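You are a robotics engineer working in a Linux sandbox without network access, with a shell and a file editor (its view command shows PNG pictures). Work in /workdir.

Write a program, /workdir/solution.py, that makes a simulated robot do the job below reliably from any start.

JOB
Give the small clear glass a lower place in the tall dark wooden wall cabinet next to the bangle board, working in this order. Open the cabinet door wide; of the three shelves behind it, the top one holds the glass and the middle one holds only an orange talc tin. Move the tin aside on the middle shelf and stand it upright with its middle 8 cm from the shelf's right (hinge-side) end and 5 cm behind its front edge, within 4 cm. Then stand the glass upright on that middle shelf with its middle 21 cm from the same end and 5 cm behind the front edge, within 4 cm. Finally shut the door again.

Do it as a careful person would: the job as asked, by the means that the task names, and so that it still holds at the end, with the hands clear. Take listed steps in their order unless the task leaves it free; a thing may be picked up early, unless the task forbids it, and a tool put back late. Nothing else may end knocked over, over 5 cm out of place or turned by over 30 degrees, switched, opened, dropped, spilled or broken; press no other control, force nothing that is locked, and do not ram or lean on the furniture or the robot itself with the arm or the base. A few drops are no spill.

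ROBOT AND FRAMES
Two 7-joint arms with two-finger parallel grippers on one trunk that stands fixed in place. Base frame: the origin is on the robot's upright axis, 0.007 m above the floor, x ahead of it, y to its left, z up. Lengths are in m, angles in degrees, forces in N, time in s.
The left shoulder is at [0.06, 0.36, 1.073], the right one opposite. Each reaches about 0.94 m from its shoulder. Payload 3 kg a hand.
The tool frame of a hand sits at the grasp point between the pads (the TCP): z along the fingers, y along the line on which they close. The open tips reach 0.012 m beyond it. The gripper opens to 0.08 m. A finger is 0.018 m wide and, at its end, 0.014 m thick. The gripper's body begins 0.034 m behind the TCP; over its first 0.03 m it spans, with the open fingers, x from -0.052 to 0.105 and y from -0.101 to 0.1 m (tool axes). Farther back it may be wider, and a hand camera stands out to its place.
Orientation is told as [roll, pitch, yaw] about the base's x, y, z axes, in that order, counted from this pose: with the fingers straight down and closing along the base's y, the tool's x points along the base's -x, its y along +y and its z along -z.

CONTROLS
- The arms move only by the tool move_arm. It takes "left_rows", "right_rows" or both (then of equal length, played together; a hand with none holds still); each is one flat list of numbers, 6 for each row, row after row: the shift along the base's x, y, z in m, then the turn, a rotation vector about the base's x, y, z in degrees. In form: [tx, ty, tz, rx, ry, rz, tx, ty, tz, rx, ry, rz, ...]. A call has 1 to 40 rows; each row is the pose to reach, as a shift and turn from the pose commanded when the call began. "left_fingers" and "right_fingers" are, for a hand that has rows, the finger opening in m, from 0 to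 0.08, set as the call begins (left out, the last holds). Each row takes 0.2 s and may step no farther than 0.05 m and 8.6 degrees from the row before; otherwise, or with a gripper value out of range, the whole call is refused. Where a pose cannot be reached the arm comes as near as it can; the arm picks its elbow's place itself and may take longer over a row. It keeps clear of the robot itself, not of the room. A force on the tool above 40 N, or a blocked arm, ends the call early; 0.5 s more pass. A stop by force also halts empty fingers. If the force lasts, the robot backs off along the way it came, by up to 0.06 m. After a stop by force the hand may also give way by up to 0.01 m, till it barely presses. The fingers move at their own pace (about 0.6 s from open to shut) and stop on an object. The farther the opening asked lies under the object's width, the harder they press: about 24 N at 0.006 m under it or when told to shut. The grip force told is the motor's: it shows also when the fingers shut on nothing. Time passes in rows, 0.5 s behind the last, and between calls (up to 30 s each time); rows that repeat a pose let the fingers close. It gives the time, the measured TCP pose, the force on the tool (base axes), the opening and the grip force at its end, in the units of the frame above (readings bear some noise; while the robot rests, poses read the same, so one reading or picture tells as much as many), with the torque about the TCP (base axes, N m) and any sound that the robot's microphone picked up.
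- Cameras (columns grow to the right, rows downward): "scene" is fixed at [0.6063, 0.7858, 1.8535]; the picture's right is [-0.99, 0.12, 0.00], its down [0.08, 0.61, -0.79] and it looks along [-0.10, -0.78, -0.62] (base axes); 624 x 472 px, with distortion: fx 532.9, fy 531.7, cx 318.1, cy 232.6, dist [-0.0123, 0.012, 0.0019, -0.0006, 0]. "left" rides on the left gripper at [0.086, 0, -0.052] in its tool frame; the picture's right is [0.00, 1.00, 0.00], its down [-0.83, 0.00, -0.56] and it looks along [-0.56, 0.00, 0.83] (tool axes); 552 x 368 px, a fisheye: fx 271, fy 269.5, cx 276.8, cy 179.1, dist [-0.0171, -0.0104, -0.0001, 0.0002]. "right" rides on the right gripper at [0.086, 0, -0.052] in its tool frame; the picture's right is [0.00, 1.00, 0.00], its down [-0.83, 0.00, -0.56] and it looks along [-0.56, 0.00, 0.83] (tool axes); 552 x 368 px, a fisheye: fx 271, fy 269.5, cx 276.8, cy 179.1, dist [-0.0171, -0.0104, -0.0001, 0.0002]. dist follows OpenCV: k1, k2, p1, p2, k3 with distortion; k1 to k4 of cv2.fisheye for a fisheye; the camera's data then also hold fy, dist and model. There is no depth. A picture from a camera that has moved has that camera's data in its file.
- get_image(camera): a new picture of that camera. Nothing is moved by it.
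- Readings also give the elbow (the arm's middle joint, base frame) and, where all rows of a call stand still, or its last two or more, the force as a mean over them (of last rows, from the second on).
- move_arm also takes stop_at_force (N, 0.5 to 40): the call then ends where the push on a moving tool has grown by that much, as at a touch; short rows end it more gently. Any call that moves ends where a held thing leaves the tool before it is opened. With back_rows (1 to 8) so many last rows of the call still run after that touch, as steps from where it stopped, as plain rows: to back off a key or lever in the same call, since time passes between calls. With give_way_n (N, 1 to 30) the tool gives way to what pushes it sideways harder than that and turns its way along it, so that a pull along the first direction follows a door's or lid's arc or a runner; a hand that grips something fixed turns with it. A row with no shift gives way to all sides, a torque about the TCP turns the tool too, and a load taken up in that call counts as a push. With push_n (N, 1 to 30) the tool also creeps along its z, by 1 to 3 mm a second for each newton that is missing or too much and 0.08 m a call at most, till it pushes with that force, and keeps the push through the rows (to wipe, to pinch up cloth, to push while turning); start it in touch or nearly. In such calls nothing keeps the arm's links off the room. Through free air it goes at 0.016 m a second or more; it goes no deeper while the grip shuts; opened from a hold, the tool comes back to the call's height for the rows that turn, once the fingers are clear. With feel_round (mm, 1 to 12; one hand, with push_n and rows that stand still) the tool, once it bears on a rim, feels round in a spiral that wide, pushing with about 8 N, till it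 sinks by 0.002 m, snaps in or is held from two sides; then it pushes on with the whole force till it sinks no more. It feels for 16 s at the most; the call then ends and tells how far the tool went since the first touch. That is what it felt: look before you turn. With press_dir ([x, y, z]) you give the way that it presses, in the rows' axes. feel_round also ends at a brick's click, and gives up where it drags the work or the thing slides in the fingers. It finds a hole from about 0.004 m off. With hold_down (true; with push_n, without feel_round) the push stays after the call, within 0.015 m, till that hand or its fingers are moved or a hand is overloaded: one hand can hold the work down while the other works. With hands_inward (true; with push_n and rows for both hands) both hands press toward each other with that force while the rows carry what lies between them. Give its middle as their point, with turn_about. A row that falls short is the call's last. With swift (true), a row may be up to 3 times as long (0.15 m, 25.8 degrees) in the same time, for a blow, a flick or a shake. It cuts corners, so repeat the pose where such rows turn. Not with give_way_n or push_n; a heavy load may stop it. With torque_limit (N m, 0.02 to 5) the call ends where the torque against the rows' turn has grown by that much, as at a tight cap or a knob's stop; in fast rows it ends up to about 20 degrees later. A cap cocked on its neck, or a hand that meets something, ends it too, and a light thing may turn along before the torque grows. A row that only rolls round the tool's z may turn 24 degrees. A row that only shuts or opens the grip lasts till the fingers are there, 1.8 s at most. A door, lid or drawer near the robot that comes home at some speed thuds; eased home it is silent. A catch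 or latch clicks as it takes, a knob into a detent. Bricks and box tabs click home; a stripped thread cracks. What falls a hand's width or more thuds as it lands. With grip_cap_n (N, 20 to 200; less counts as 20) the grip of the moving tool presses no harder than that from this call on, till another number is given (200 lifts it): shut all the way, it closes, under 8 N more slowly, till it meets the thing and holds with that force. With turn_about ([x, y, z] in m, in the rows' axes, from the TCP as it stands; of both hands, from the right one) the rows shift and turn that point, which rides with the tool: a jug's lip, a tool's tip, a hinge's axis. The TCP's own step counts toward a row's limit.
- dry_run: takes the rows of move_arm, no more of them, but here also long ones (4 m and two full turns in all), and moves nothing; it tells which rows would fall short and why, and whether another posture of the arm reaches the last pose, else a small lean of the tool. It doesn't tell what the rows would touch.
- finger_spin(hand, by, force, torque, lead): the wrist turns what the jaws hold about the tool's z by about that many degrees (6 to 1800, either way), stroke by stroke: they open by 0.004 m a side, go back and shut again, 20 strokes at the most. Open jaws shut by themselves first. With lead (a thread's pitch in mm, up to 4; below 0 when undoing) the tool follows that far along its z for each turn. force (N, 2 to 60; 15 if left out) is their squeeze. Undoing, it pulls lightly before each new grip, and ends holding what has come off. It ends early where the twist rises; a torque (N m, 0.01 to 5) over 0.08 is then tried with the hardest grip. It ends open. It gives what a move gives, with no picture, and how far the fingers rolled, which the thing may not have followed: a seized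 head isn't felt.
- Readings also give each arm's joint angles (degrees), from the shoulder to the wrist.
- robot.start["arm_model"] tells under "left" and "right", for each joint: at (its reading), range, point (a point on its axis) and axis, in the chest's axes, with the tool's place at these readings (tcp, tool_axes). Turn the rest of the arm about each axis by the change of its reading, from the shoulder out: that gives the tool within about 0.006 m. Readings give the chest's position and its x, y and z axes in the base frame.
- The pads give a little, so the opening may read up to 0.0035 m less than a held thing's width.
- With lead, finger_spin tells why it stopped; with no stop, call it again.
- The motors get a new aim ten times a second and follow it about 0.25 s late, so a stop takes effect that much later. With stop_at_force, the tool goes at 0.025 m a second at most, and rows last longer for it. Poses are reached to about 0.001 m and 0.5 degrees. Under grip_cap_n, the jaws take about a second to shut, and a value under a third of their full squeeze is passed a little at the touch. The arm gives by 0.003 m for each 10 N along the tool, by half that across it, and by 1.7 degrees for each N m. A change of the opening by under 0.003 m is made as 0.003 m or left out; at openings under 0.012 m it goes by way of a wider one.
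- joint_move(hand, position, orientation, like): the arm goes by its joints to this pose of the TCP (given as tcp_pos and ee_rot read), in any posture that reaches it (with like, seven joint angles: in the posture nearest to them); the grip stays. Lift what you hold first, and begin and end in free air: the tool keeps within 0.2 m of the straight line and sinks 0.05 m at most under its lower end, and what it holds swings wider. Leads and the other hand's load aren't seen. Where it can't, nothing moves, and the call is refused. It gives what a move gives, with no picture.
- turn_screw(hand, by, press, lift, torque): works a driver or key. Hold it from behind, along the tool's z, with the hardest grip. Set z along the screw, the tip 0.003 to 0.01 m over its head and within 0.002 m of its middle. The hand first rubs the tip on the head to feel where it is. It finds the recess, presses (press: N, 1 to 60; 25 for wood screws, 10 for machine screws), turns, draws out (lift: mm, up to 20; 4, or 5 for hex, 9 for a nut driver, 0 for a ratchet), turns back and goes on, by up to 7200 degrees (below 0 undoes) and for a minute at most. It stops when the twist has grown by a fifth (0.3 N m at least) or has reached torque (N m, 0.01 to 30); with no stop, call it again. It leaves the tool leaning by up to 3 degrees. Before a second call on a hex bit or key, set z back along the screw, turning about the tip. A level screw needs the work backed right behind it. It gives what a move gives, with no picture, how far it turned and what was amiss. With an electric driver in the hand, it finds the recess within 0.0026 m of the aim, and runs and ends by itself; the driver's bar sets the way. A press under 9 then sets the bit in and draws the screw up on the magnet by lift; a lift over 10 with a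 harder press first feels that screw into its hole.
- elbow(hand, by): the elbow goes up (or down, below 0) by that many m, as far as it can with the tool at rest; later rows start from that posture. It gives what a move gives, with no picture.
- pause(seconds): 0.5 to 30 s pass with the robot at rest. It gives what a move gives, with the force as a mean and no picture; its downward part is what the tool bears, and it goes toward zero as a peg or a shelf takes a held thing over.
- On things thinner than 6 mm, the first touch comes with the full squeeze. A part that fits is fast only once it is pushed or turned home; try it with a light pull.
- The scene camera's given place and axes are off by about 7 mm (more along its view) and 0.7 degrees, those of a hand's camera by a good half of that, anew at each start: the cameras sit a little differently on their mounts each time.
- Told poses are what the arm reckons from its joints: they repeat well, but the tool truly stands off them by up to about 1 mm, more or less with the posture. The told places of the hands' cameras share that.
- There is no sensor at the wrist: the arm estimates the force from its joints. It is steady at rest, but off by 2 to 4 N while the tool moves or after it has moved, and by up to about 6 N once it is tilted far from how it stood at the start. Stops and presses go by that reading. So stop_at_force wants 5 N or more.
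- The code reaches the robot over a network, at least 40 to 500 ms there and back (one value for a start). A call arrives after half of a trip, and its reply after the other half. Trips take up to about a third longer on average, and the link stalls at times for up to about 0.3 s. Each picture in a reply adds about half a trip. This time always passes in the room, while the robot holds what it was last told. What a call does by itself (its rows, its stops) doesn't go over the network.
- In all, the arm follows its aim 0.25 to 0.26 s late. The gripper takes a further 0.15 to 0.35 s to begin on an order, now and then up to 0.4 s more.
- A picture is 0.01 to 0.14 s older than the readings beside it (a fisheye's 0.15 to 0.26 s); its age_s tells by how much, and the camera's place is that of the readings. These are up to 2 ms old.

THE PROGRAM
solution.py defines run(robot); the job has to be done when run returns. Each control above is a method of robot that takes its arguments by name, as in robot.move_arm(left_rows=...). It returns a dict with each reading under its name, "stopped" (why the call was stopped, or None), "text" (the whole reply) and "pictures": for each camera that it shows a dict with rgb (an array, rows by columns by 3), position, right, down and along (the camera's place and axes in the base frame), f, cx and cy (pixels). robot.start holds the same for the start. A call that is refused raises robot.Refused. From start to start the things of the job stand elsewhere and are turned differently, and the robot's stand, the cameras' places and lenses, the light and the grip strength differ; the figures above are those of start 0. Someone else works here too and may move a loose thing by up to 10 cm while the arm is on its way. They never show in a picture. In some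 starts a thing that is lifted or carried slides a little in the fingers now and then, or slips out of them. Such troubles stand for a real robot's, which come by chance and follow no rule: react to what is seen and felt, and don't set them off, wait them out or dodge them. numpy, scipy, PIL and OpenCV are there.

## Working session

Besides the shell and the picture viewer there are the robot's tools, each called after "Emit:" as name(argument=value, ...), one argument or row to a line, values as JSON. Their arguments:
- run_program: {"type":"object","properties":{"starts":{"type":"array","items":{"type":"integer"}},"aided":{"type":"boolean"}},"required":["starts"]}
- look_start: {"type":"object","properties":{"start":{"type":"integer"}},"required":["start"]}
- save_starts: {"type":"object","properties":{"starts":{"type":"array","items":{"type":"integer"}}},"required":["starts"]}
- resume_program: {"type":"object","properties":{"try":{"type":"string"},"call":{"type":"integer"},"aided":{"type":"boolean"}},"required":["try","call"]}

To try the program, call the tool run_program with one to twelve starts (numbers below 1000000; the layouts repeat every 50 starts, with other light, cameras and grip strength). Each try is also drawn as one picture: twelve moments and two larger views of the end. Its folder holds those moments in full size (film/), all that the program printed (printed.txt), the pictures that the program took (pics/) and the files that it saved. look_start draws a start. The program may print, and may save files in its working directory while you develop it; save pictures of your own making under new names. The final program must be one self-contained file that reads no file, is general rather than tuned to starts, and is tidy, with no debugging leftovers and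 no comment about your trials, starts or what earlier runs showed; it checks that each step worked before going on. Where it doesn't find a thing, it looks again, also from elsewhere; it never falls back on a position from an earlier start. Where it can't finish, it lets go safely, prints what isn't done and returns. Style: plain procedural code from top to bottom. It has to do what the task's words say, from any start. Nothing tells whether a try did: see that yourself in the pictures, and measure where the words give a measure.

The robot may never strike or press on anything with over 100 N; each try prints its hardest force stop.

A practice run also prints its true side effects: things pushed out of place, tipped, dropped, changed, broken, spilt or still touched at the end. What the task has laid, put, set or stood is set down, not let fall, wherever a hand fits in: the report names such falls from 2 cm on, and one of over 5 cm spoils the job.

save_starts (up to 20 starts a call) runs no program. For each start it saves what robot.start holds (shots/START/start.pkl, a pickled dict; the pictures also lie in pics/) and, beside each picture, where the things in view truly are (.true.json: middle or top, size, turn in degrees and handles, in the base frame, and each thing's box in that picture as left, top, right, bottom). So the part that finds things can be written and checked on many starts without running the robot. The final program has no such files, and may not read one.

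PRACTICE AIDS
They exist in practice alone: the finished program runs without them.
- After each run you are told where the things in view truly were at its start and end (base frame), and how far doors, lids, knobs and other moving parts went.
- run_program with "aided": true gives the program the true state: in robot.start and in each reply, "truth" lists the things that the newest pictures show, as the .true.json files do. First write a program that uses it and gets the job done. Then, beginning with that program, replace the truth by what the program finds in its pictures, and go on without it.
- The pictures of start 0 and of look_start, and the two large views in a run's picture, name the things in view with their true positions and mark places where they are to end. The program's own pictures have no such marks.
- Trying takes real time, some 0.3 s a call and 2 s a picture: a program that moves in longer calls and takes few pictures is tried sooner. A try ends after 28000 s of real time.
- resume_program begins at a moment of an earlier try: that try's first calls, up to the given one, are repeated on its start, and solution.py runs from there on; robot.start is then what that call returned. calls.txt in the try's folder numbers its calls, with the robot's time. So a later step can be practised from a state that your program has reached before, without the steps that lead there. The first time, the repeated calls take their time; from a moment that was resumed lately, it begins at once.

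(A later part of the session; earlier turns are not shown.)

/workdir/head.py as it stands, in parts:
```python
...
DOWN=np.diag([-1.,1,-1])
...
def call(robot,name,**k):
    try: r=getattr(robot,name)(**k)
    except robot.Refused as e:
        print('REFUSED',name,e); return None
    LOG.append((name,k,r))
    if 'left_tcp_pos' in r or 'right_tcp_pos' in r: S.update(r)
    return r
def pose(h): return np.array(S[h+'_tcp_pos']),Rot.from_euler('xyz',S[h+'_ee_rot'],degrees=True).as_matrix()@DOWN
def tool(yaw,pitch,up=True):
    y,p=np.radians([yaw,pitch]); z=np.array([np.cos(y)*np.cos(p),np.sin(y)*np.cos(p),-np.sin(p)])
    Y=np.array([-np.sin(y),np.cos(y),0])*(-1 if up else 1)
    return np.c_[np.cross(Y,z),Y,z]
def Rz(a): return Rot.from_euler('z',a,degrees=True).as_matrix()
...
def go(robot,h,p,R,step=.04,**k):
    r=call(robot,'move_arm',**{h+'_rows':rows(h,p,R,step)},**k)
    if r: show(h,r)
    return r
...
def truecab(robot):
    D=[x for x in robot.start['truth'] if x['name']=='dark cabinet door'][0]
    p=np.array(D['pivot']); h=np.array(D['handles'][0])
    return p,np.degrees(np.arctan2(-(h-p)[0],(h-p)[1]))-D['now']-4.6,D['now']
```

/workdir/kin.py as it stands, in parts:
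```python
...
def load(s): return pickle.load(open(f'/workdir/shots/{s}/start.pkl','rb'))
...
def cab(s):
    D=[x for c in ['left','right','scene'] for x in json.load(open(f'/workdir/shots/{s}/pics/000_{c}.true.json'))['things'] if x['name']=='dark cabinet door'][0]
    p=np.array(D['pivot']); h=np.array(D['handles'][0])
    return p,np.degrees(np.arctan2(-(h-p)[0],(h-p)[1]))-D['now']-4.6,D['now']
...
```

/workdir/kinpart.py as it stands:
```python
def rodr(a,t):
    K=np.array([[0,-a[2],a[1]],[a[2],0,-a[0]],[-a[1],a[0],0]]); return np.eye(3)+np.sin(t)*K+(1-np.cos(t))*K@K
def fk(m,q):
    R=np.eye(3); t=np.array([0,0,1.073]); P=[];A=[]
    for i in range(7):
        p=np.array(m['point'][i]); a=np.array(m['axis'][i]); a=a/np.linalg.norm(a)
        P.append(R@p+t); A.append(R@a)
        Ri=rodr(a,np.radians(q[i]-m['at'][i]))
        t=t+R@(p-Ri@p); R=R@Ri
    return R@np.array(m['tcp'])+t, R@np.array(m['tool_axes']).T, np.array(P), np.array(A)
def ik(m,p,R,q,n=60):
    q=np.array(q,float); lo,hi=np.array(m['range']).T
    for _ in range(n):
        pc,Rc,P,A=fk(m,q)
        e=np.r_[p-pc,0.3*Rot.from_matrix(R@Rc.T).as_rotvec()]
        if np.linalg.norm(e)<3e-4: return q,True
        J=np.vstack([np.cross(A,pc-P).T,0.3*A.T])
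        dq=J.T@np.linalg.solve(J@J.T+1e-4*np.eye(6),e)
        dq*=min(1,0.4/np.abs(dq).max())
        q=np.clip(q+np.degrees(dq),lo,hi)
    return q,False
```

View /workdir/pics/m.png

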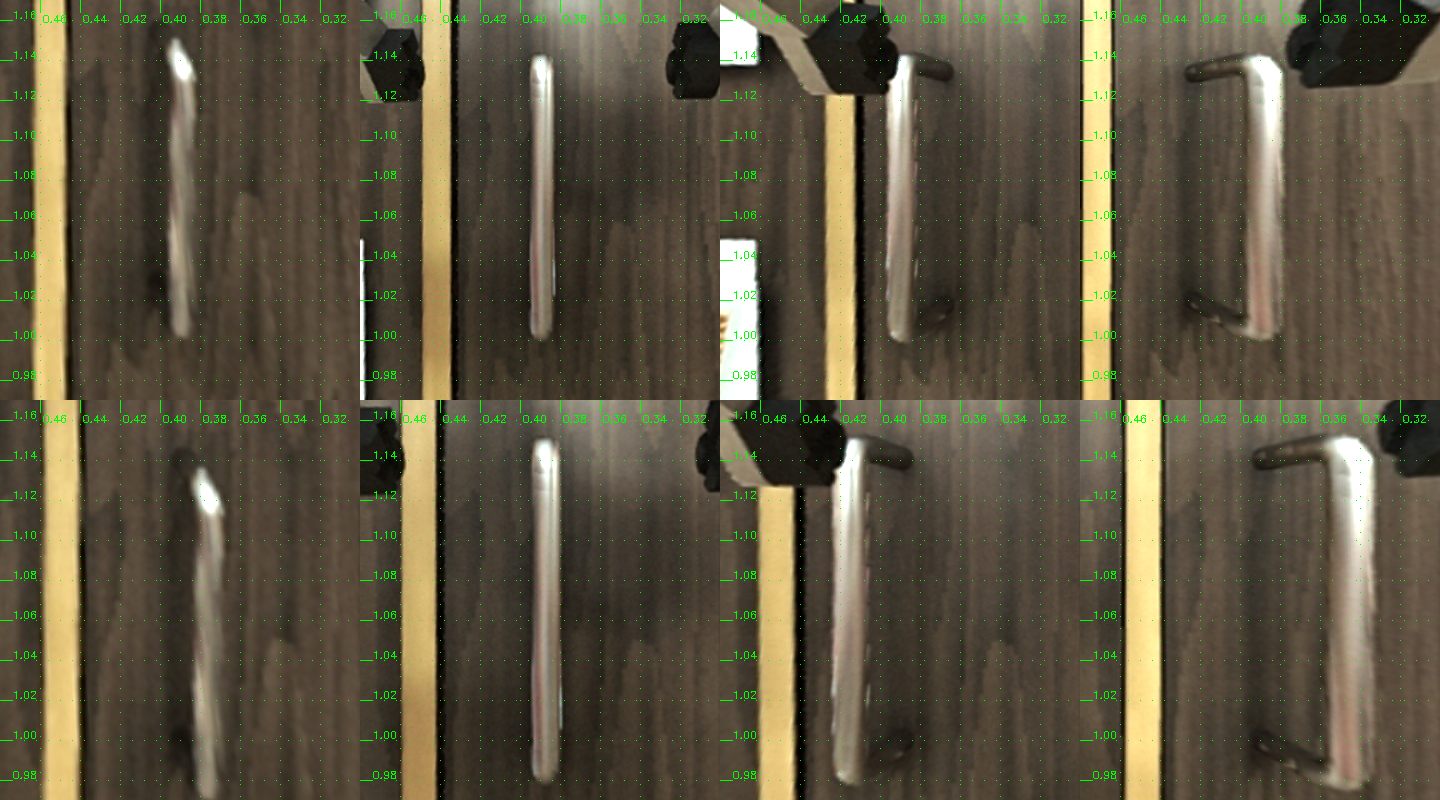

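```bash
mkdir -p /workdir/src; cd /workdir/src; cat > a_head.py <<'E'
"""Moves the small glass from the top shelf of the wall cabinet to its middle shelf.

The cabinet, its door, the tin and the glass are found with the hand cameras. Each motion is
played through on a model of the arms and the furniture before it is made.
Lengths are in m, angles in degrees, forces in N.
"""
import itertools

import cv2
import numpy as np
from scipy.optimize import least_squares, minimize
from scipy.spatial.transform import Rotation

# The furniture's build in the cabinet's frame: its origin lies on the floor under the hinge,
# x points into the cabinet and y along the shut door, away from the hinge.
FRONT_X = 0.004
STRIPS_Y = (-0.009, 0.449)              # the pale front edges of the two side panels
DOOR_WIDTH = 0.439
HANDLE = np.array([-0.031, 0.389, 1.07])
SHELF_FRONT_X, SHELF_END_Y = 0.032, 0.01
MIDDLE_SHELF_Z, TOP_SHELF_Z = 0.95, 1.32
WIDE_OPEN = 95.0

TIN = {"name": "tin", "radius": 0.0215, "height": 0.125,
       "goal": np.array([SHELF_FRONT_X + 0.05, SHELF_END_Y + 0.08, MIDDLE_SHELF_Z])}
GLASS = {"name": "glass", "radius": 0.028, "height": 0.06,
         "goal": np.array([SHELF_FRONT_X + 0.05, SHELF_END_Y + 0.21, MIDDLE_SHELF_Z])}

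# The robot.
OTHER = {"left": "right", "right": "left"}
FINGERS_DOWN = np.diag([-1.0, 1.0, -1.0])
PLATE_FRONT_X = 0.167
PAD_AHEAD = 0.003                       # from the TCP to the middle of the pads
FULL_OPENING, HANDLE_OPENING = 0.08, 0.036
UPRIGHT = np.array([0.0, 0.0, 0.0, 0.0, 0.0, 180.0, 0.0])
PARKED = np.array([0.0, -25.0, -50.0, 95.0, -20.0, 100.0, 0.0])
UP = np.array([0.0, 0.0, 1.0])

# Balls that cover the upright arm: (link, x, y, z, radius), counted from the shoulder.
LINK_BALLS = [
    (0, 0, 0, -0.26, 0.085), (0, 0, 0, -0.17, 0.062), (0, 0, -0.03, -0.09, 0.065),
    (0, 0, -0.072, 0, 0.06), (1, 0, 0, 0, 0.062), (1, 0, 0.072, 0, 0.06),
    (1, 0, 0.04, 0.075, 0.062), (1, 0, 0, 0.14, 0.06), (2, 0, 0, 0.22, 0.06),
    (2, 0.04, 0.035, 0.275, 0.06), (2, 0.083, 0.058, 0.316, 0.056),
    (3, 0.083, 0, 0.316, 0.056), (3, 0.083, -0.058, 0.316, 0.056),
    (3, 0.04, -0.035, 0.36, 0.06), (3, 0, 0, 0.42, 0.06), (4, 0, 0.005, 0.48, 0.058),
    (4, 0, 0.05, 0.53, 0.045), (4, 0, 0.08, 0.58, 0.035), (4, 0, 0.09, 0.635, 0.038),
    (4, 0, 0.08, 0.7, 0.052), (5, 0, 0.01, 0.7, 0.054), (5, 0.088, 0, 0.735, 0.05),
    (5, 0.088, 0, 0.68, 0.05), (6, 0.088, 0, 0.62, 0.048), (6, 0.148, 0, 0.617, 0.032)]
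# Balls that cover the gripper's body and its camera: (x, y, z, radius) in the tool frame.
BODY_BALLS = (
    [(0, y, z, 0.031) for y in np.linspace(-0.07, 0.07, 7) for z in (-0.065, -0.095)]
    + [(x, y, z, 0.012) for x in (-0.014, 0.014) for y in (-0.09, 0.09) for z in (-0.046, -0.1)]
    + [(0.095, 0, -0.067, 0.029), (0.055, 0, -0.085, 0.018)])
ARM_BALL_COUNT = len(LINK_BALLS) + len(BODY_BALLS)
# The gap that each ball should keep, the fingers' four included. The slack of a posture is
# its smallest gap in these units.
WANTED_GAPS = np.repeat([0.025, 0.008, 0.004], [len(LINK_BALLS), len(BODY_BALLS), 4])


class Unfinished(Exception):
    """The job can't be carried on."""


E
cat > b_geom.py <<'E'
# ---------------------------------------------------------------- geometry

def turn_about(axis, angle):
    """Rotation matrices about a unit axis, for one angle or an array of them."""
    skew = np.cross(np.eye(3), axis)
    angle = np.radians(angle)[..., None, None]
    return np.eye(3) + np.sin(angle) * skew + (1 - np.cos(angle)) * (skew @ skew)


def points(x, y, z):
    return np.stack(np.broadcast_arrays(x, y, z), axis=-1).astype(float)


def tool_axes(yaw, pitch, roll=0.0):
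    """Axes of a tool that heads for yaw and dips by pitch; at roll 0 its camera is on top."""
    level = np.array([[0.0, 0.0, 1.0], [0.0, -1.0, 0.0], [1.0, 0.0, 0.0]])
    return turn_about(UP, yaw) @ turn_about([0, 1, 0], pitch) @ level @ turn_about(UP, roll)


def to_base(cabinet, places):
    """From the cabinet's frame to the base frame; cabinet is [x, y, z, yaw]."""
    return places @ turn_about(UP, cabinet[3]).T + cabinet[:3]


def to_cabinet(cabinet, places):
    return (places - cabinet[:3]) @ turn_about(UP, cabinet[3])


def swung(cabinet, angle):
    """The frame that rides with the door when it stands at that angle."""
    return cabinet + [0, 0, 0, angle]


# ---------------------------------------------------------------- model of the arms

def link_frames(arm, postures):
    """Turn and shift of each link, for an array of postures."""
    turn, shift, turns, shifts = np.eye(3), np.zeros(3), [], []
    for joint, (point, axis) in enumerate(zip(arm["point"], arm["axis"])):
        pivot = shift + turn @ point
        turn = turn @ turn_about(axis, postures[:, joint] - arm["at"][joint])
        shift = pivot - turn @ point
        turns.append(turn)
        shifts.append(shift)
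    return np.stack(turns, axis=1), np.stack(shifts, axis=1)


def forward(arm, postures):
    """The TCP, the tool's axes, and the joints' points and axes, for an array of postures."""
    turns, shifts = link_frames(arm, postures)
    return (turns[:, 6] @ arm["tcp"] + shifts[:, 6], turns[:, 6] @ arm["tool_axes"].T,
            np.einsum("njab,jb->nja", turns, arm["point"]) + shifts,
            np.einsum("njab,jb->nja", turns, arm["axis"]))


def arm_model(start, hand):
    """The arm as it stands upright in the base frame, with the balls that cover it."""
    arm = {key: np.array(value, float) for key, value in start["arm_model"][hand].items()}
    arm["axis"] /= np.linalg.norm(arm["axis"], axis=1, keepdims=True)
    tcp, axes, point, axis = (part[0] for part in forward(arm, UPRIGHT[None]))
    tcp, point = tcp + start["chest position"], point + start["chest position"]
    links, body = np.array(LINK_BALLS), np.array(BODY_BALLS)
    link = np.r_[links[:, 0].astype(int), [6] * len(body)]
    arm.update(at=UPRIGHT, tcp=tcp, tool_axes=axes.T, point=point, axis=axis, link=link,
               centre=np.vstack([point[0] + links[:, 1:4], tcp + body[:, :3] @ axes.T]),
               radius=np.r_[links[:, 4], body[:, 3]])
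    return arm


def inverse(arm, postures, places, axes, rounds):
    """Steps the postures to the poses by least joint motion, as the robot's own control does."""
    for _ in range(rounds):
        tcp, now, point, axis = forward(arm, postures)
        twist = 0.5 * np.cross(now, axes, axis=-2).sum(axis=-1)
        error = np.hstack([places - tcp, 0.3 * twist])
        jacobian = np.concatenate([np.cross(axis, tcp[:, None] - point), 0.3 * axis], axis=2)
        normal = jacobian.transpose(0, 2, 1) @ jacobian + 1e-4 * np.eye(6)
        step = np.degrees(jacobian @ np.linalg.solve(normal, error[..., None]))[..., 0]
        step /= np.maximum(1, np.abs(step).max(axis=1, keepdims=True) / 30)
        postures = np.clip(postures + step, *arm["range"].T)
    tcp, now, _, _ = forward(arm, postures)
    miss = np.linalg.norm(places - tcp, axis=1) + 0.2 * np.linalg.norm(axes - now, axis=(1, 2))
    return postures, miss < 0.003


def balls(arm, postures, opening):
    """Centres and radii of the balls that cover the arm; those of the fingers come last."""
    fingers = np.array([[0, side * (opening / 2 + out), z]
                        for side in (-1, 1) for out, z in ((0.006, 0.003), (0.014, -0.019))])
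    centre = np.vstack([arm["centre"], arm["tcp"] + fingers @ arm["tool_axes"]])
    link = np.r_[arm["link"], [6] * 4]
    turns, shifts = link_frames(arm, postures)
    return (np.einsum("nkab,kb->nka", turns[:, link], centre) + shifts[:, link],
            np.r_[arm["radius"], 0.011, 0.013, 0.011, 0.013])


# ---------------------------------------------------------------- model of the room

# Boxes as (x from, x to, y from, y to, z from, z to).
STAND_BOXES = [                                     # in the base frame
    (-0.22, PLATE_FRONT_X, -0.52, 0.52, 0, 0.75),   # plate
    (-0.21, -0.15, -0.03, 0.03, 0, 1.55),           # mast
    (-0.23, -0.05, -0.09, 0.09, 1.48, 1.63),        # head
    (-2, 2, 0.6, 2, 0, 1.0), (-2, 2, -2, -0.6, 0, 1.0),
    (-2, 2, 0.95, 2, 0, 3), (-2, 2, -2, -0.95, 0, 3), (-2, -0.42, -2, 2, 0, 3)]
FURNITURE_BOXES = [                                 # in the cabinet's frame
    (0.003, 0.24, -0.018, 0.001, 0.55, 2.1),        # side panel at the hinge
    (0.003, 0.24, 0.439, 2.0, 0.55, 2.1),           # other side panel and the next cabinet
    (-0.055, 0.01, 0.48, 2.0, 0.55, 1.7),           # cards on their hooks
    (0.222, 1.0, -2.0, 2.0, 0, 3),                  # back and wall
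    (SHELF_FRONT_X, 0.24, 0, 0.44, 0.55, MIDDLE_SHELF_Z),
    (SHELF_FRONT_X - 0.004, 0.24, 0, 0.44, TOP_SHELF_Z - 0.022, TOP_SHELF_Z),
    (0.003, 0.24, -0.8, 0.44, 1.655, 2.1),          # roof and the open shelves
    (-0.22, 0.24, -1.2, -0.05, 0, 0.92),            # counter
    (0.03, 0.24, -1.2, -0.02, 0, 1.7)]              # bangle board and what stands before it
DOOR_BOX = (FRONT_X, 0.023, 0, DOOR_WIDTH, 0.56, 1.67)
HANDLE_BOX = (-0.037, FRONT_X, 0.383, 0.395, 1.0, 1.142)


def box_gap(places, box):
    outside = [np.maximum(np.maximum(box[2 * k] - places[..., k], places[..., k] - box[2 * k + 1]), 0)
               for k in range(3)]
    return np.sqrt(outside[0] ** 2 + outside[1] ** 2 + outside[2] ** 2)


def cylinder_gap(places, foot, radius, height):
    x, y, z = np.moveaxis(places - foot, -1, 0)
    return np.hypot(np.maximum(np.hypot(x, y) - radius, 0), np.maximum(np.maximum(-z, z - height), 0))


def slack(job, hand, postures, opening, door=None):
    """How well each posture keeps off its limits, the robot and the room: 1 is enough, 0 a touch.

    door gives the door's angle for each posture while the hand is at its handle.
    """
    arm, cabinet = job["arms"][hand], job["cabinet"]
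    centres, radii = balls(arm, postures, opening)
    gap = np.min([box_gap(centres, box) for box in STAND_BOXES], axis=0)
    others, sizes = balls(job["arms"][OTHER[hand]], posture_of(job, OTHER[hand])[None], FULL_OPENING)
    for centre, size in zip(others[0], sizes):
        if size > 0.02:
            gap = np.minimum(gap, np.sqrt(((centres - centre) ** 2) @ np.ones(3)) - size - 0.02)
    near, far = arm["link"] <= 2, np.flatnonzero(arm["link"] >= 5)
    for index in np.flatnonzero(near):
        apart = np.sqrt(((centres[:, far] - centres[:, [index]]) ** 2) @ np.ones(3))
        gap[:, far] = np.minimum(gap[:, far], apart - radii[index] - 0.01)
    if cabinet is not None:
        inside = to_cabinet(cabinet, centres)
        on_door = inside @ turn_about(UP, job["door"] if door is None else door)
        to_handle = box_gap(on_door, HANDLE_BOX)
        if door is not None:
            to_handle[:, ARM_BALL_COUNT:] = 1
        gap = np.min([gap, to_handle, box_gap(on_door, DOOR_BOX)]
                     + [box_gap(inside, box) for box in FURNITURE_BOXES]
                     + [cylinder_gap(inside, *shape) for shape in job["standing"].values()], axis=0)
    room = ((gap - radii) / WANTED_GAPS)[:, 2:].min(axis=1)
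    low, high = arm["range"].T
    return np.minimum(room, np.minimum(postures - low, high - postures).min(axis=1) / 7)


def play(job, hand, postures, places, axes, opening, doors=None):
    """The least slack along each of several paths of the tool, begun in those postures."""
    postures, least = postures.copy(), np.full(len(postures), 9.0)
    for row in range(places.shape[1]):
        live = np.flatnonzero(least > 0)
        if not len(live):
            break
        moved, reached = inverse(job["arms"][hand], postures[live], places[live, row], axes[live, row], 2)
        smooth = np.abs(moved - postures[live]).max(axis=1) < 16
        room = slack(job, hand, moved, opening, None if doors is None else doors[live, row])
        least[live] = np.minimum(least[live], np.where(reached & smooth, room, 0))
        postures[live] = moved
    return least


def rate_paths(job, hand, places, axes, opening, doors=None):
    """Draws a first posture for each path; gives the postures, and the paths' slack and merit."""
    arm, now, count = job["arms"][hand], posture_of(job, hand), len(places)
    seeds = job["random"].uniform([-90, -70, -100, 60, -150, 0, -170], [120, 60, 100, 150, 150, 120, 90], (count, 7))
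    seeds[:count // 5] = now
    postures, _ = inverse(arm, seeds, places[:, 0], axes[:, 0], 25)
    room = play(job, hand, postures, places, axes, opening, doors)
    return postures, room, np.minimum(room, 2) - np.abs(postures - now).max(axis=1) / 400


def joint_way(job, hand, goal):
    """Postures that lead through free air to the goal, from two random trees grown to meet."""
    now, opening = posture_of(job, hand), job["readings"][hand + "_grip_width"]
    ends = np.array([now, goal])
    end_slack = slack(job, hand, ends, opening)

    def free(a, b):
        line = np.linspace(a, b, int(np.abs(b - a).max() / 1.5) + 2)
        from_ends = np.abs(line[:, None] - ends).max(axis=2)
        wanted = np.minimum((np.minimum(end_slack, 1.5) - 0.3 + from_ends / 30).min(axis=1), 1.5)
        return bool((slack(job, hand, line, opening) > wanted).all())

    trees, way = ([[now]], [[goal]]), [now, goal] if free(now, goal) else None
    for attempt in range(3000):
        if way:
            break
        grown, other = trees[attempt % 2], trees[1 - attempt % 2]
        target = now + job["random"].uniform(size=7) * (goal - now) + job["random"].normal(0, 30, 7)
        branch = min(grown, key=lambda b: np.linalg.norm(b[-1] - target))
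        tip = branch[-1] + (target - branch[-1]) * job["random"].uniform(0.1, 1)
        if free(branch[-1], tip):
            grown.append(branch + [tip])
            match = min(other, key=lambda b: np.linalg.norm(b[-1] - tip))
            if free(tip, match[-1]):
                way = (grown[-1] + match[::-1])[::1 - 2 * (attempt % 2)]
    if not way:
        raise Unfinished(f"the {hand} arm finds no free way")
    index, short = 0, []
    while index < len(way) - 1:
        index = max(k for k in range(index + 1, len(way)) if k == index + 1 or free(way[index], way[k]))
        short.append(way[index])
    return short


def posture_of(job, hand):
    return np.array(job["readings"][hand + "_joint angles"], float)


E
cat > c_plan.py <<'E'
# ---------------------------------------------------------------- plans

def handle_poses(cabinet, grip, angles):
    """Poses of a tool that holds the handle's bar while the door passes those angles."""
    share = (angles - grip["from"]) / (grip["to"] - grip["from"])
    skew = (1 - share) ** 2 * grip["skew0"] + 2 * share * (1 - share) * grip["skew1"] + share ** 2 * grip["skew2"]
    axes = tool_axes(cabinet[3] + angles + skew, grip["pitch"], grip["roll"])
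    bar = to_base(cabinet, turn_about(UP, angles) @ (HANDLE + 0.025 * UP))
    return bar - PAD_AHEAD * axes[..., 2], axes


def plan_swing(job, target):
    """A hand, a grip on the handle and a posture that take the door to or toward the target."""
    count, draw = 1500, job["random"].uniform
    shape, found = (count, 1), []
    for whole, hand in itertools.product((True, False), ("left", "right")):
        share = np.ones(shape) if whole else draw(0.1, 1, shape)
        grip = {"from": np.full(shape, job["door"]), "to": job["door"] + share * (target - job["door"]),
                "skew0": draw(-50, 20, shape), "skew1": draw(-60, 40, shape), "skew2": draw(-50, 20, shape),
                "pitch": draw(-10, 45, shape), "roll": job["random"].choice([0.0, 180.0], shape)}
        doors = grip["from"] + (grip["to"] - grip["from"]) * np.r_[[0] * 4, np.linspace(0, 1, 33), [1] * 4]
        places, axes = handle_poses(job["cabinet"], grip, doors)
        stand_off = np.r_[0.07, 0.05, 0.03, 0.015, [0] * 33, 0.015, 0.03, 0.05, 0.07]
        places = places - stand_off[:, None] * axes[..., 2]
        postures, room, merit = rate_paths(job, hand, places, axes, HANDLE_OPENING, doors)
        merit = np.where(room > 0.7, merit + 5 * share[:, 0] + 5 * whole, -np.inf)
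        best = merit.argmax()
        found.append((merit[best], hand, {key: value[best, 0] for key, value in grip.items()}, postures[best]))
        print("swing", whole, hand, (room > 0.7).sum(), room[best].round(2), {k: round(float(v)) for k, v in found[-1][2].items()}, postures[best].round())  # DEV
        if whole and room[best] > 1:
            break
    merit, hand, grip, posture = max(found, key=lambda plan: plan[0])
    if np.isinf(merit):
        raise Unfinished("no hand gets at the door's handle")
    return hand, grip, posture


E
cd ..; cat > off1.py <<'E'
import sys,time
from kin import load,cab
exec(''.join(open('src/'+f).read() for f in ['a_head.py','b_geom.py','c_plan.py']))
np.set_printoptions(suppress=True,linewidth=200,precision=3)
def mk(s):
    d=load(s); p,yaw,now=cab(s); r=dict(d)
    for h in OTHER: r[h+'_joint angles']=PARKED
    return dict(readings=r,arms={h:arm_model(d,h) for h in OTHER},cabinet=np.r_[p,yaw],door=now,standing={},random=np.random.default_rng(0))
def widest(c):
    a=np.arange(40,95.1,.5); x=to_base(c,turn_about(UP,a)@[0.004,DOOR_WIDTH,0])[:,0]; bad=np.flatnonzero(x<PLATE_FRONT_X+.004)
    return a[bad[0]-1] if len(bad) else 95.
if __name__=='__main__':
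  for s in map(int,sys.argv[1:]):
    job=mk(s); t=time.time(); tg=widest(job['cabinet']); print('START',s,job['cabinet'],tg,forward(job['arms']['right'],PARKED[None])[0])
    for k in range(4):
        h,g,q=plan_swing(job,tg); job['door']=g['to']
        if abs(job['door']-tg)<.1: break
    print(time.time()-t)
E
python3 off1.py 0 1 3 6 8 13 16 21 34 35 39
```

```text
START 0 [ 0.739 -0.123 -0.007 -3.065] 95.0 [[ 0.237 -0.795  1.327]]
swing True left 16 1.54 {'from': 9, 'to': 95, 'skew0': 4, 'skew1': -55, 'skew2': -34, 'pitch': 40, 'roll': 180} [-36. -20.  44. 142. -30.   7.  52.]
0.7506005764007568
START 1 [ 0.697 -0.027  0.008  4.882] 95.0 [[ 0.236 -0.795  1.326]]
swing True left 12 1.23 {'from': 20, 'to': 95, 'skew0': 4, 'skew1': -12, 'skew2': -37, 'pitch': 39, 'roll': 180} [ -9. -51.  26. 162. -28.  30.  66.]
0.7687215805053711
START 3 [ 0.743 -0.224  0.01   5.985] 95.0 [[ 0.236 -0.795  1.326]]
swing True left 0 0.0 {'from': 17, 'to': 95, 'skew0': -5, 'skew1': -55, 'skew2': -38, 'pitch': -3, 'roll': 0} [ 11.   3.  44. 162.  47. -33. 119.]
swing True right 6 1.63 {'from': 17, 'to': 95, 'skew0': 14, 'skew1': 20, 'skew2': 20, 'pitch': 19, 'roll': 0} [-46. -40.  89. 121. 148.  14.  71.]
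1.6307437419891357
START 6 [ 0.723 -0.086  0.005  3.509] 95.0 [[ 0.237 -0.795  1.327]]
swing True left 4 1.28 {'from': 0, 'to': 95, 'skew0': 16, 'skew1': -19, 'skew2': -44, 'pitch': 30, 'roll': 180} [-52. -28.  54. 141. -65.   4.  93.]
0.49509429931640625
START 8 [ 0.612  0.331  0.008 38.947] 95.0 [[ 0.237 -0.795  1.327]]
swing True left 0 0.0 {'from': 0, 'to': 95, 'skew0': -5, 'skew1': -55, 'skew2': -38, 'pitch': -3, 'roll': 0} [ 66. -99.  36. 174. 141. -33.  54.]
swing True right 0 0.0 {'from': 0, 'to': 95, 'skew0': -28, 'skew1': 16, 'skew2': -15, 'pitch': 41, 'roll': 180} [-72. -72. 103.  41.  24.  70.  62.]
swing False left 0 0.0 {'from': 0, 'to': 85, 'skew0': -17, 'skew1': -8, 'skew2': -39, 'pitch': 10, 'roll': 180} [-118.  -99.   53.  174.  135.  107.  -78.]
swing False right 0 0.0 {'from': 0, 'to': 24, 'skew0': 14, 'skew1': 39, 'skew2': 2, 'pitch': 19, 'roll': 0} [-86. -91.  72.  29.  83.  30. 119.]Traceback (most recent call last):
  File "/workdir/off1.py", line 16, in <module>
    h,g,q=plan_swing(job,tg); job['door']=g['to']
          ~~~~~~~~~~^^^^^^^^
  File "<string>", line 321, in plan_swing
Unfinished: no hand gets at the door's handle
```

```bash
cd /workdir; cat > e1.py <<'E'
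def main(robot):
    go(robot,'right',[.3,-.6,1.45],tool(0,50,False))
    go(robot,'left',[.33,.0,1.2],Rz(-90)@DOWN)
    R=Rz(180)@DOWN
    go(robot,'left',[.3,-.05,0.9],R)
    for z in [.735,.715,.70,.69,.676,.65,.62]:
        go(robot,'left',[.24,-.05,z],R)
        r=go(robot,'left',[.168,-.05,z],R,step=.002,stop_at_force=5)
        if z==.735: print(r['text'])
        go(robot,'left',[.25,-.05,z],R)
    go(robot,'left',[.3,-.05,0.9],R)
    r=go(robot,'left',[.3,-.05,0.9],R,left_fingers=0); print(r['text'])
    r=go(robot,'left',[.3,-.05,0.9],R,left_fingers=0.036); call(robot,'get_image',camera='left')
E
cat head.py kinpart.py e1.py > solution.py
```

```text
(no output)
```

Emit:
run_program(
  starts=[6],
  aided=true,
)

```text
start 6: the program ran to its end; ended at 62 s after 28 calls; force stops 0; side effects: none; picture: runs/005_start6/film.png
truly, at the start (base frame, m): dark cabinet door middle [0.723, 0.134, 1.117], turned to 0.0 degrees (shut 0.0, open 110.0); bangle middle [0.916, -0.506, 1.28], turned -86.0 degrees; bangle middle [0.898, -0.226, 1.45], turned -86.0 degrees; bangle middle [0.933, -0.224, 1.28], turned -86.0 degrees; bangle middle [0.942, -0.364, 1.45], turned -86.0 degrees; bangle middle [0.951, -0.504, 1.28], turned -86.0 degrees; bangle middle [0.933, -0.224, 1.45], turned -86.0 degrees; earring card middle [0.941, -0.224, 1.132], turned -86.0 degrees; turntable switch middle [0.632, -0.313, 0.881], slid to -0.0 (shut 0.0, open 0.002); turntable plate middle [0.74, -0.306, 0.895], turned to -0.0 degrees (shut 0.0, open 360.0); earring card middle [0.959, -0.503, 1.132], turned -86.0 degrees
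truly, at the end (base frame, m): dark cabinet door middle [0.723, 0.134, 1.117], turned to 0.0 degrees (shut 0.0, open 110.0); turntable switch middle [0.632, -0.313, 0.881], slid to -0.0 (shut 0.0, open 0.002)
truly, parts that move: dark cabinet door turns from 0 (shut) to 110 (open) degrees: 0 at the start, 0 to 0 on the way, 0 at the end; turntable switch slides from 0 (shut) to 2 (open) mm: -0 at the start, -0 to -0 on the way, -0 at the end; turntable plate turns from 0 (shut) to 360 (open) degrees: -0 at the start, -0 to -0 on the way, -0 at the end
] 0.0799 None []
left 42.7 [0.2506, -0.0499, 0.6903] [0.0, 0.0, -180.0] [62.9, 37.2, 0.8, 139.0, -7.4, 3.9, -109.1] [-0.6, -0.4, -0.7] 0.0799 None []
left 43.5 [0.2394, -0.0498, 0.6754] [0.0, 0.1, -180.0] [64.8, 39.7, 0.2, 138.5, -7.3, 1.8, -107.7] [1.4, 0.0, -0.6] 0.0799 None []
left 46.9 [0.2165, -0.05, 0.6754] [0.0, 0.1, -180.0] [67.8, 39.3, 0.0, 140.0, -6.9, 0.7, -105.3] [-0.4, -0.2, -0.4] 0.0799 None []
left 47.7 [0.2494, -0.0502, 0.6765] [0.0, -0.4, -179.6] [63.3, 39.7, 0.9, 137.8, -4.2, 2.7, -111.5] [0.7, 0.4, -0.1] 0.0799 None []
left 48.4 [0.2402, -0.0499, 0.6502] [0.0, 0.2, 179.9] [65.8, 44.3, -0.3, 136.1, -4.5, -0.4, -110.0] [0.0, 0.5, 0.0] 0.0799 None []
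left 51.8 [0.2165, -0.0494, 0.6497] [0.0, 0.2, 179.9] [68.8, 44.0, -0.4, 137.6, -3.9, -1.6, -107.7] [0.2, 0.1, 0.6] 0.0799 None []
left 52.6 [0.2495, -0.0506, 0.6497] [-0.1, 0.1, 179.8] [64.2, 44.5, -0.1, 135.2, -5.9, 0.3, -110.1] [0.3, 0.1, 0.3] 0.0799 None []
left 53.4 [0.2397, -0.0504, 0.6206] [0.5, -0.3, 179.9] [64.7, 49.7, 0.2, 132.9, -6.1, -3.0, -109.2] [0.1, -0.1, -1.4] 0.0799 None []
left 56.8 [0.2165, -0.0502, 0.6206] [0.0, -0.4, -179.6] [67.9, 49.4, 0.0, 134.2, -5.0, -3.5, -106.7] [0.7, 0.4, -0.6] 0.0799 None []
left 57.5 [0.2493, -0.0495, 0.6198] [0.0, 0.1, 179.8] [64.2, 49.9, -0.4, 132.1, -7.3, -2.0, -108.9] [-0.2, -0.9, 1.0] 0.0799 None []
left 59.7 [0.3001, -0.0498, 0.8998] [0.2, 0.2, 179.9] [52.9, 4.3, 6.7, 142.4, -1.2, 33.1, -119.6] [0.6, -0.4, -1.4] 0.0799 None []
left 61.0 [0.3002, -0.0501, 0.9001] [-0.3, 0.2, 179.8] [53.0, 4.5, 6.7, 141.9, -1.6, 33.8, -119.2] [0.6, 0.1, -0.6] 0.0 None []
time: 61.0
left_tcp_pos: [0.3002, -0.0501, 0.9001]
left_ee_rot: [-0.3, 0.2, 179.8]
left_force: [0.6, 0.1, -0.6]
left_torque: [-0.02, 0.06, 0.03]
left_grip_width: 0.0
left_grip_force: 30.0
left_joint angles: [53.0, 4.5, 6.7, 141.9, -1.6, 33.8, -119.2]
left_elbow: [0.1156, 0.2691, 1.3819]
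right_tcp_pos: [0.2998, -0.6001, 1.45]
right_ee_rot: [0.0, -39.8, 0.2]
right_force: [0.6, 1.4, -2.4]
right_torque: [-0.1, -0.26, -0.14]
right_grip_width: 0.0799
right_grip_force: 0.0
right_joint angles: [-5.6, -52.5, -24.4, 112.8, -1.9, 80.4, -28.0]
right_elbow: [-0.1471, -0.374, 1.325]
left joints allow a turn about the tool's z of: [90.0, -240.0]
chest position: [0.0001, -0.0001, 1.0731]
chest axes: [[1.0, 0.0, 0.0], [0.0, 1.0, 0.0], [0.0, 0.0, 1.0]]
head pan, tilt: [8.5, 32.8]
left 62.3 [0.3003, -0.0501, 0.9001] [0.2, -0.2, -179.7] [52.8, 4.4, 6.7, 142.2, -0.4, 33.4, -119.8] [-0.8, 0.4, -1.4] 0.036 None []
```

```bash
cd /workdir; cut -c1-330 runs/005*/printed.txt
```

```text
right 2.6 [0.2996, -0.5998, 1.4497] [0.1, -39.9, 0.3] [-5.5, -52.6, -24.6, 112.9, -1.8, 80.3, -28.1] [-0.1, 0.8, -1.3] 0.0799 None []
left 5.8 [0.33, -0.0008, 1.1998] [-0.1, 0.1, -90.2] [45.5, -20.0, 6.5, 120.6, 2.3, 79.3, -39.0] [-0.7, 0.6, 1.1] 0.0799 None []
left 9.0 [0.2989, -0.049, 0.9003] [0.1, 0.0, 179.9] [54.5, 4.2, 5.1, 142.4, -0.5, 33.3, -120.1] [0.4, -0.2, -0.3] 0.0799 None []
left 10.5 [0.2404, -0.0501, 0.7347] [0.0, -0.1, -179.8] [63.8, 28.8, 1.5, 143.0, -4.5, 8.3, -110.2] [0.0, 0.0, 0.0] 0.0799 None []
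left 18.5 [0.1734, -0.0505, 0.7349] [0.0, -0.1, -179.8] [72.3, 27.3, 1.2, 147.0, -4.6, 5.7, -101.9] [0.4, 0.7, 0.5] 0.0799 None []
time: 18.5
left_tcp_pos: [0.1734, -0.0505, 0.7349]
left_ee_rot: [0.0, -0.1, -179.8]
left_force: [0.4, 0.7, 0.5]
left_torque: [-0.03, 0.07, -0.03]
left_grip_width: 0.0799
left_grip_force: 0.0
left_joint angles: [72.3, 27.3, 1.2, 147.0, -4.6, 5.7, -101.9]
left_elbow: [0.1252, 0.1521, 1.3162]
left hand out of reach, approached as far as the arm can: row 37 (row 37: the arm would meet the robot's body; short by 0.005 m and 0.0 degrees)
right_tcp_pos: [0.3, -0.6, 1.4499]
right_ee_rot: [0.0, -39.8, 0.2]
right_force: [-0.5, 0.8, -1.0]
right_torque: [-0.12, -0.26, -0.14]
right_grip_width: 0.0799
right_grip_force: 0.3
right_joint angles: [-5.6, -52.5, -24.5, 112.8, -1.9, 80.4, -28.0]
right_elbow: [-0.1471, -0.374, 1.325]
left joints allow a turn about the tool's z of: [0.0, 0.0]
chest position: [0.0001, -0.0001, 1.0731]
chest axes: [[1.0, 0.0, 0.0], [0.0, 1.0, 0.0], [0.0, 0.0, 1.0]]
head pan, tilt: [8.5, 32.8]
left 19.5 [0.2496, -0.0496, 0.7355] [0.0, -0.1, 180.0] [63.0, 28.9, 1.4, 142.5, -3.7, 8.7, -112.2] [-1.2, -0.9, -1.1] 0.0799 None []
left 20.3 [0.24, -0.0506, 0.7142] [-0.1, 0.0, -179.9] [64.8, 32.5, 0.7, 141.7, -4.1, 5.9, -110.4] [-0.6, -0.9, -0.9] 0.0799 None []
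left 28.1 [0.1752, -0.0501, 0.7152] [0.0, 0.0, -179.9] [73.2, 31.1, 0.4, 145.7, -3.5, 3.2, -102.9] [-0.2, -0.1, 0.3] 0.0799 None []
left 29.2 [0.2502, -0.0494, 0.7155] [0.0, 0.0, 179.5] [63.8, 32.5, 0.7, 141.2, -3.7, 6.3, -112.5] [-0.4, 0.7, 0.1] 0.0799 None []
left 30.0 [0.2396, -0.0502, 0.7005] [0.0, 0.1, -180.0] [65.5, 35.1, 0.3, 140.7, -3.5, 4.2, -110.8] [0.7, -0.7, -0.3] 0.0799 None []
left 36.8 [0.1824, -0.0495, 0.7] [0.0, 0.1, -180.0] [72.9, 34.1, 0.0, 144.2, -2.7, 1.7, -104.4] [0.5, 0.2, -1.1] 0.0799 None []
left 37.8 [0.25, -0.0505, 0.6998] [-0.1, 0.0, 180.0] [63.1, 35.4, 0.9, 139.7, -6.1, 4.9, -110.2] [-0.8, 0.9, -1.2] 0.0799 None []
left 38.5 [0.2404, -0.0502, 0.6903] [0.0, 0.1, -180.0] [64.7, 37.0, 0.4, 139.7, -6.0, 3.2, -108.9] [-1.1, -0.1, -0.6] 0.0799 None []
left 41.9 [0.2159, -0.0501, 0.6899] [0.0, 0.1, -180.0] [67.9, 36.5, 0.2, 141.4, -5.7, 2.1, -106.3] [0.1, -0.1, -0.4] 0.0799 None []
left 42.7 [0.2506, -0.0499, 0.6903] [0.0, 0.0, -180.0] [62.9, 37.2, 0.8, 139.0, -7.4, 3.9, -109.1] [-0.6, -0.4, -0.7] 0.0799 None []
left 43.5 [0.2394, -0.0498, 0.6754] [0.0, 0.1, -180.0] [64.8, 39.7, 0.2, 138.5, -7.3, 1.8, -107.7] [1.4, 0.0, -0.6] 0.0799 None []
left 46.9 [0.2165, -0.05, 0.6754] [0.0, 0.1, -180.0] [67.8, 39.3, 0.0, 140.0, -6.9, 0.7, -105.3] [-0.4, -0.2, -0.4] 0.0799 None []
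left 47.7 [0.2494, -0.0502, 0.6765] [0.0, -0.4, -179.6] [63.3, 39.7, 0.9, 137.8, -4.2, 2.7, -111.5] [0.7, 0.4, -0.1] 0.0799 None []
left 48.4 [0.2402, -0.0499, 0.6502] [0.0, 0.2, 179.9] [65.8, 44.3, -0.3, 136.1, -4.5, -0.4, -110.0] [0.0, 0.5, 0.0] 0.0799 None []
left 51.8 [0.2165, -0.0494, 0.6497] [0.0, 0.2, 179.9] [68.8, 44.0, -0.4, 137.6, -3.9, -1.6, -107.7] [0.2, 0.1, 0.6] 0.0799 None []
left 52.6 [0.2495, -0.0506, 0.6497] [-0.1, 0.1, 179.8] [64.2, 44.5, -0.1, 135.2, -5.9, 0.3, -110.1] [0.3, 0.1, 0.3] 0.0799 None []
left 53.4 [0.2397, -0.0504, 0.6206] [0.5, -0.3, 179.9] [64.7, 49.7, 0.2, 132.9, -6.1, -3.0, -109.2] [0.1, -0.1, -1.4] 0.0799 None []
left 56.8 [0.2165, -0.0502, 0.6206] [0.0, -0.4, -179.6] [67.9, 49.4, 0.0, 134.2, -5.0, -3.5, -106.7] [0.7, 0.4, -0.6] 0.0799 None []
left 57.5 [0.2493, -0.0495, 0.6198] [0.0, 0.1, 179.8] [64.2, 49.9, -0.4, 132.1, -7.3, -2.0, -108.9] [-0.2, -0.9, 1.0] 0.0799 None []
left 59.7 [0.3001, -0.0498, 0.8998] [0.2, 0.2, 179.9] [52.9, 4.3, 6.7, 142.4, -1.2, 33.1, -119.6] [0.6, -0.4, -1.4] 0.0799 None []
left 61.0 [0.3002, -0.0501, 0.9001] [-0.3, 0.2, 179.8] [53.0, 4.5, 6.7, 141.9, -1.6, 33.8, -119.2] [0.6, 0.1, -0.6] 0.0 None []
time: 61.0
left_tcp_pos: [0.3002, -0.0501, 0.9001]
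left_ee_rot: [-0.3, 0.2, 179.8]
left_force: [0.6, 0.1, -0.6]
left_torque: [-0.02, 0.06, 0.03]
left_grip_width: 0.0
left_grip_force: 30.0
left_joint angles: [53.0, 4.5, 6.7, 141.9, -1.6, 33.8, -119.2]
left_elbow: [0.1156, 0.2691, 1.3819]
right_tcp_pos: [0.2998, -0.6001, 1.45]
right_ee_rot: [0.0, -39.8, 0.2]
right_force: [0.6, 1.4, -2.4]
right_torque: [-0.1, -0.26, -0.14]
right_grip_width: 0.0799
right_grip_force: 0.0
right_joint angles: [-5.6, -52.5, -24.4, 112.8, -1.9, 80.4, -28.0]
right_elbow: [-0.1471, -0.374, 1.325]
left joints allow a turn about the tool's z of: [90.0, -240.0]
chest position: [0.0001, -0.0001, 1.0731]
chest axes: [[1.0, 0.0, 0.0], [0.0, 1.0, 0.0], [0.0, 0.0, 1.0]]
head pan, tilt: [8.5, 32.8]
left 62.3 [0.3003, -0.0501, 0.9001] [0.2, -0.2, -179.7] [52.8, 4.4, 6.7, 142.2, -0.4, 33.4, -119.8] [-0.8, 0.4, -1.4] 0.036 None []
```

```bash
cd /workdir; cat > e1.py <<'E'
def main(robot):
    p,yaw,_=truecab(robot); W=lambda *v: p+Rz(yaw)@v
    go(robot,'right',[.4,-.3,1.2],Rz(90)@DOWN)
    R=Rz(180+yaw)@DOWN
    go(robot,'right',W(-.28,-.14,1.0),R)
    for z in [.845,.82,.81,.80,.786,.76]:
        go(robot,'right',W(-.25,-.14,z),R)
        r=go(robot,'right',W(-.18,-.14,z),R,step=.002,stop_at_force=5)
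        print('TOUCH',z,Rz(-yaw)@(pose('right')[0]-p))
        if z==.845: print(r['text'])
        go(robot,'right',W(-.25,-.14,z),R)
E
cat head.py kinpart.py e1.py > solution.py
```

```text
(no output)
```

Emit:
run_program(
  starts=[6],
  aided=true,
)

```text
start 6: the program ran to its end; ended at 42 s after 20 calls; force stops 2, the hardest at 53 N; side effects: none; picture: runs/006_start6/film.png
truly, at the start (base frame, m): dark cabinet door middle [0.723, 0.134, 1.117], turned to 0.0 degrees (shut 0.0, open 110.0); bangle middle [0.916, -0.506, 1.28], turned -86.0 degrees; bangle middle [0.898, -0.226, 1.45], turned -86.0 degrees; bangle middle [0.933, -0.224, 1.28], turned -86.0 degrees; bangle middle [0.942, -0.364, 1.45], turned -86.0 degrees; bangle middle [0.951, -0.504, 1.28], turned -86.0 degrees; bangle middle [0.933, -0.224, 1.45], turned -86.0 degrees; earring card middle [0.941, -0.224, 1.132], turned -86.0 degrees; turntable switch middle [0.632, -0.313, 0.881], slid to -0.0 (shut 0.0, open 0.002); turntable plate middle [0.74, -0.306, 0.895], turned to -0.0 degrees (shut 0.0, open 360.0); earring card middle [0.959, -0.503, 1.132], turned -86.0 degrees
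truly, at the end (base frame, m): dark cabinet door middle [0.723, 0.134, 1.117], turned to 0.0 degrees (shut 0.0, open 110.0); turntable switch middle [0.632, -0.313, 0.881], slid to -0.0 (shut 0.0, open 0.002); display turntable middle [0.72, -0.308, 0.872], turned -86.0 degrees; turntable plate middle [0.74, -0.306, 0.895], turned to -0.0 degrees (shut 0.0, open 360.0); bangle cupboard first drawer middle [0.709, -0.449, 0.72], slid to 0.0 (shut 0.0, open 0.25); sponge middle [0.653, -0.512, 0.871]
truly, parts that move: dark cabinet door turns from 0 (shut) to 110 (open) degrees: 0 at the start, 0 to 0 on the way, 0 at the end; turntable switch slides from 0 (shut) to 2 (open) mm: -0 at the start, -0 to -0 on the way, -0 at the end; turntable plate turns from 0 (shut) to 360 (open) degrees: -0 at the start, -0 to -0 on the way, -0 at the end; bangle cupboard first drawer slides from 0 (shut) to 250 (open) mm: 0 at the start, 0 to 0 on the way, 0 at the end
, 16.9, 23.7, -181.3] [0.7, 1.8, -0.5] 0.0799 stopped in row 29 (right hand): the force on the tool changed by as much as was asked; the commanded pose now lies on the row's line, as far along as the tool got []
TOUCH 0.81 [-0.1952 -0.1399  0.8097]
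right 33.9 [0.4822, -0.2414, 0.8155] [-0.1, 0.2, -176.4] [37.6, 14.2, -19.2, 148.5, 14.9, 18.5, -178.7] [1.9, 2.2, -1.2] 0.0799 None []
right 34.7 [0.482, -0.2411, 0.8053] [-0.1, 0.4, -176.5] [36.4, 16.0, -17.5, 148.1, 16.8, 16.8, -180.0] [0.5, 0.7, 0.1] 0.0799 None []
right 35.7 [0.4826, -0.2408, 0.8054] [-0.1, 0.1, -176.5] [36.5, 16.0, -17.6, 147.9, 16.4, 17.4, -179.7] [0.1, 0.1, 1.5] 0.0799 stopped in row 2 (right hand): the force on the tool changed by as much as was asked; the commanded pose now lies on the row's line, as far along as the tool got []
TOUCH 0.8 [-0.2494 -0.1398  0.8004]
right 36.5 [0.4821, -0.2409, 0.8052] [-0.1, 0.2, -176.5] [36.5, 16.0, -17.6, 148.0, 16.4, 17.2, -179.7] [2.1, 0.3, 2.9] 0.0799 None []
right 37.3 [0.4851, -0.2403, 0.8001] [0.0, 3.4, -176.7] [35.6, 17.2, -15.9, 149.0, 18.2, 11.7, -180.5] [-0.9, -2.0, 20.6] 0.0799 None []
right 38.5 [0.4857, -0.2408, 0.7992] [0.0, 4.1, -176.7] [35.2, 17.3, -15.4, 149.3, 18.2, 10.7, -180.5] [0.3, -0.4, -2.0] 0.0799 stopped in row 3 (right hand): the force on the tool changed by as much as was asked; the commanded pose now lies on the row's line, as far along as the tool got []
TOUCH 0.786 [-0.2463 -0.14    0.7942]
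right 39.2 [0.4853, -0.2396, 0.8007] [-0.1, 3.1, -177.0] [35.3, 17.1, -15.7, 148.8, 17.6, 12.3, -179.8] [-0.4, -0.7, 18.3] 0.0799 None []
right 40.1 [0.4878, -0.2389, 0.7975] [0.1, 5.1, -177.0] [34.8, 17.8, -14.7, 149.3, 18.1, 9.0, -179.8] [-0.7, -1.0, 0.2] 0.0799 stopped in row 1 (right hand): the force on the tool passed its limit at 53 N (the readings are from after the stop); the commanded pose is now the measured one []
right 41.2 [0.4881, -0.2399, 0.7988] [-0.3, 4.4, -177.0] [34.0, 17.6, -14.3, 148.9, 18.3, 10.3, -180.4] [0.5, 1.1, 0.0] 0.0799 stopped in row 3 (right hand): the force on the tool changed by as much as was asked; the commanded pose now lies on the row's line, as far along as the tool got []
TOUCH 0.76 [-0.2439 -0.1392  0.7938]
right 42.2 [0.4906, -0.2398, 0.7952] [-0.1, 6.5, -177.2] [33.1, 18.5, -13.0, 149.5, 18.7, 6.6, -180.3] [-0.2, 0.6, -0.9] 0.0799 stopped in row 1 (right hand): the force on the tool passed its limit at 45 N (the readings are from after the stop); the commanded pose is now the measured one []
```

```bash
cd /workdir; grep -e TOUCH -e '^stop' runs/006*/printed.txt
```

```text
TOUCH 0.845 [-0.1862 -0.1394  0.8457]
stopped in row 35 (right hand): the force on the tool changed by as much as was asked; the commanded pose now lies on the row's line, as far along as the tool got
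TOUCH 0.82 [-0.1878 -0.1396  0.8194]
TOUCH 0.81 [-0.1952 -0.1399  0.8097]
TOUCH 0.8 [-0.2494 -0.1398  0.8004]
TOUCH 0.786 [-0.2463 -0.14    0.7942]
TOUCH 0.76 [-0.2439 -0.1392  0.7938]
```

```bash
cd /workdir; cat > e1.py <<'E'
def main(robot):
    p,yaw,_=truecab(robot); W=lambda *v: p+Rz(yaw)@v
    R=Rz(yaw)@DOWN
    go(robot,'right',[.42,-.3,1.2],R)
    go(robot,'right',W(-.28,-.14,1.0),R)
    for z in [.845,.82,.81,.80,.786,.76]:
        go(robot,'right',W(-.25,-.14,z),R,stop_at_force=6)
        r=go(robot,'right',W(-.18,-.14,z),R,step=.002,stop_at_force=5)
        print('TOUCH',z,Rz(-yaw)@(pose('right')[0]-p))
        go(robot,'right',W(-.25,-.14,z),R)
E
cat head.py kinpart.py e1.py | sed 's/if r: show(h,r)/pass/' > solution.py
```

```text
(no output)
```

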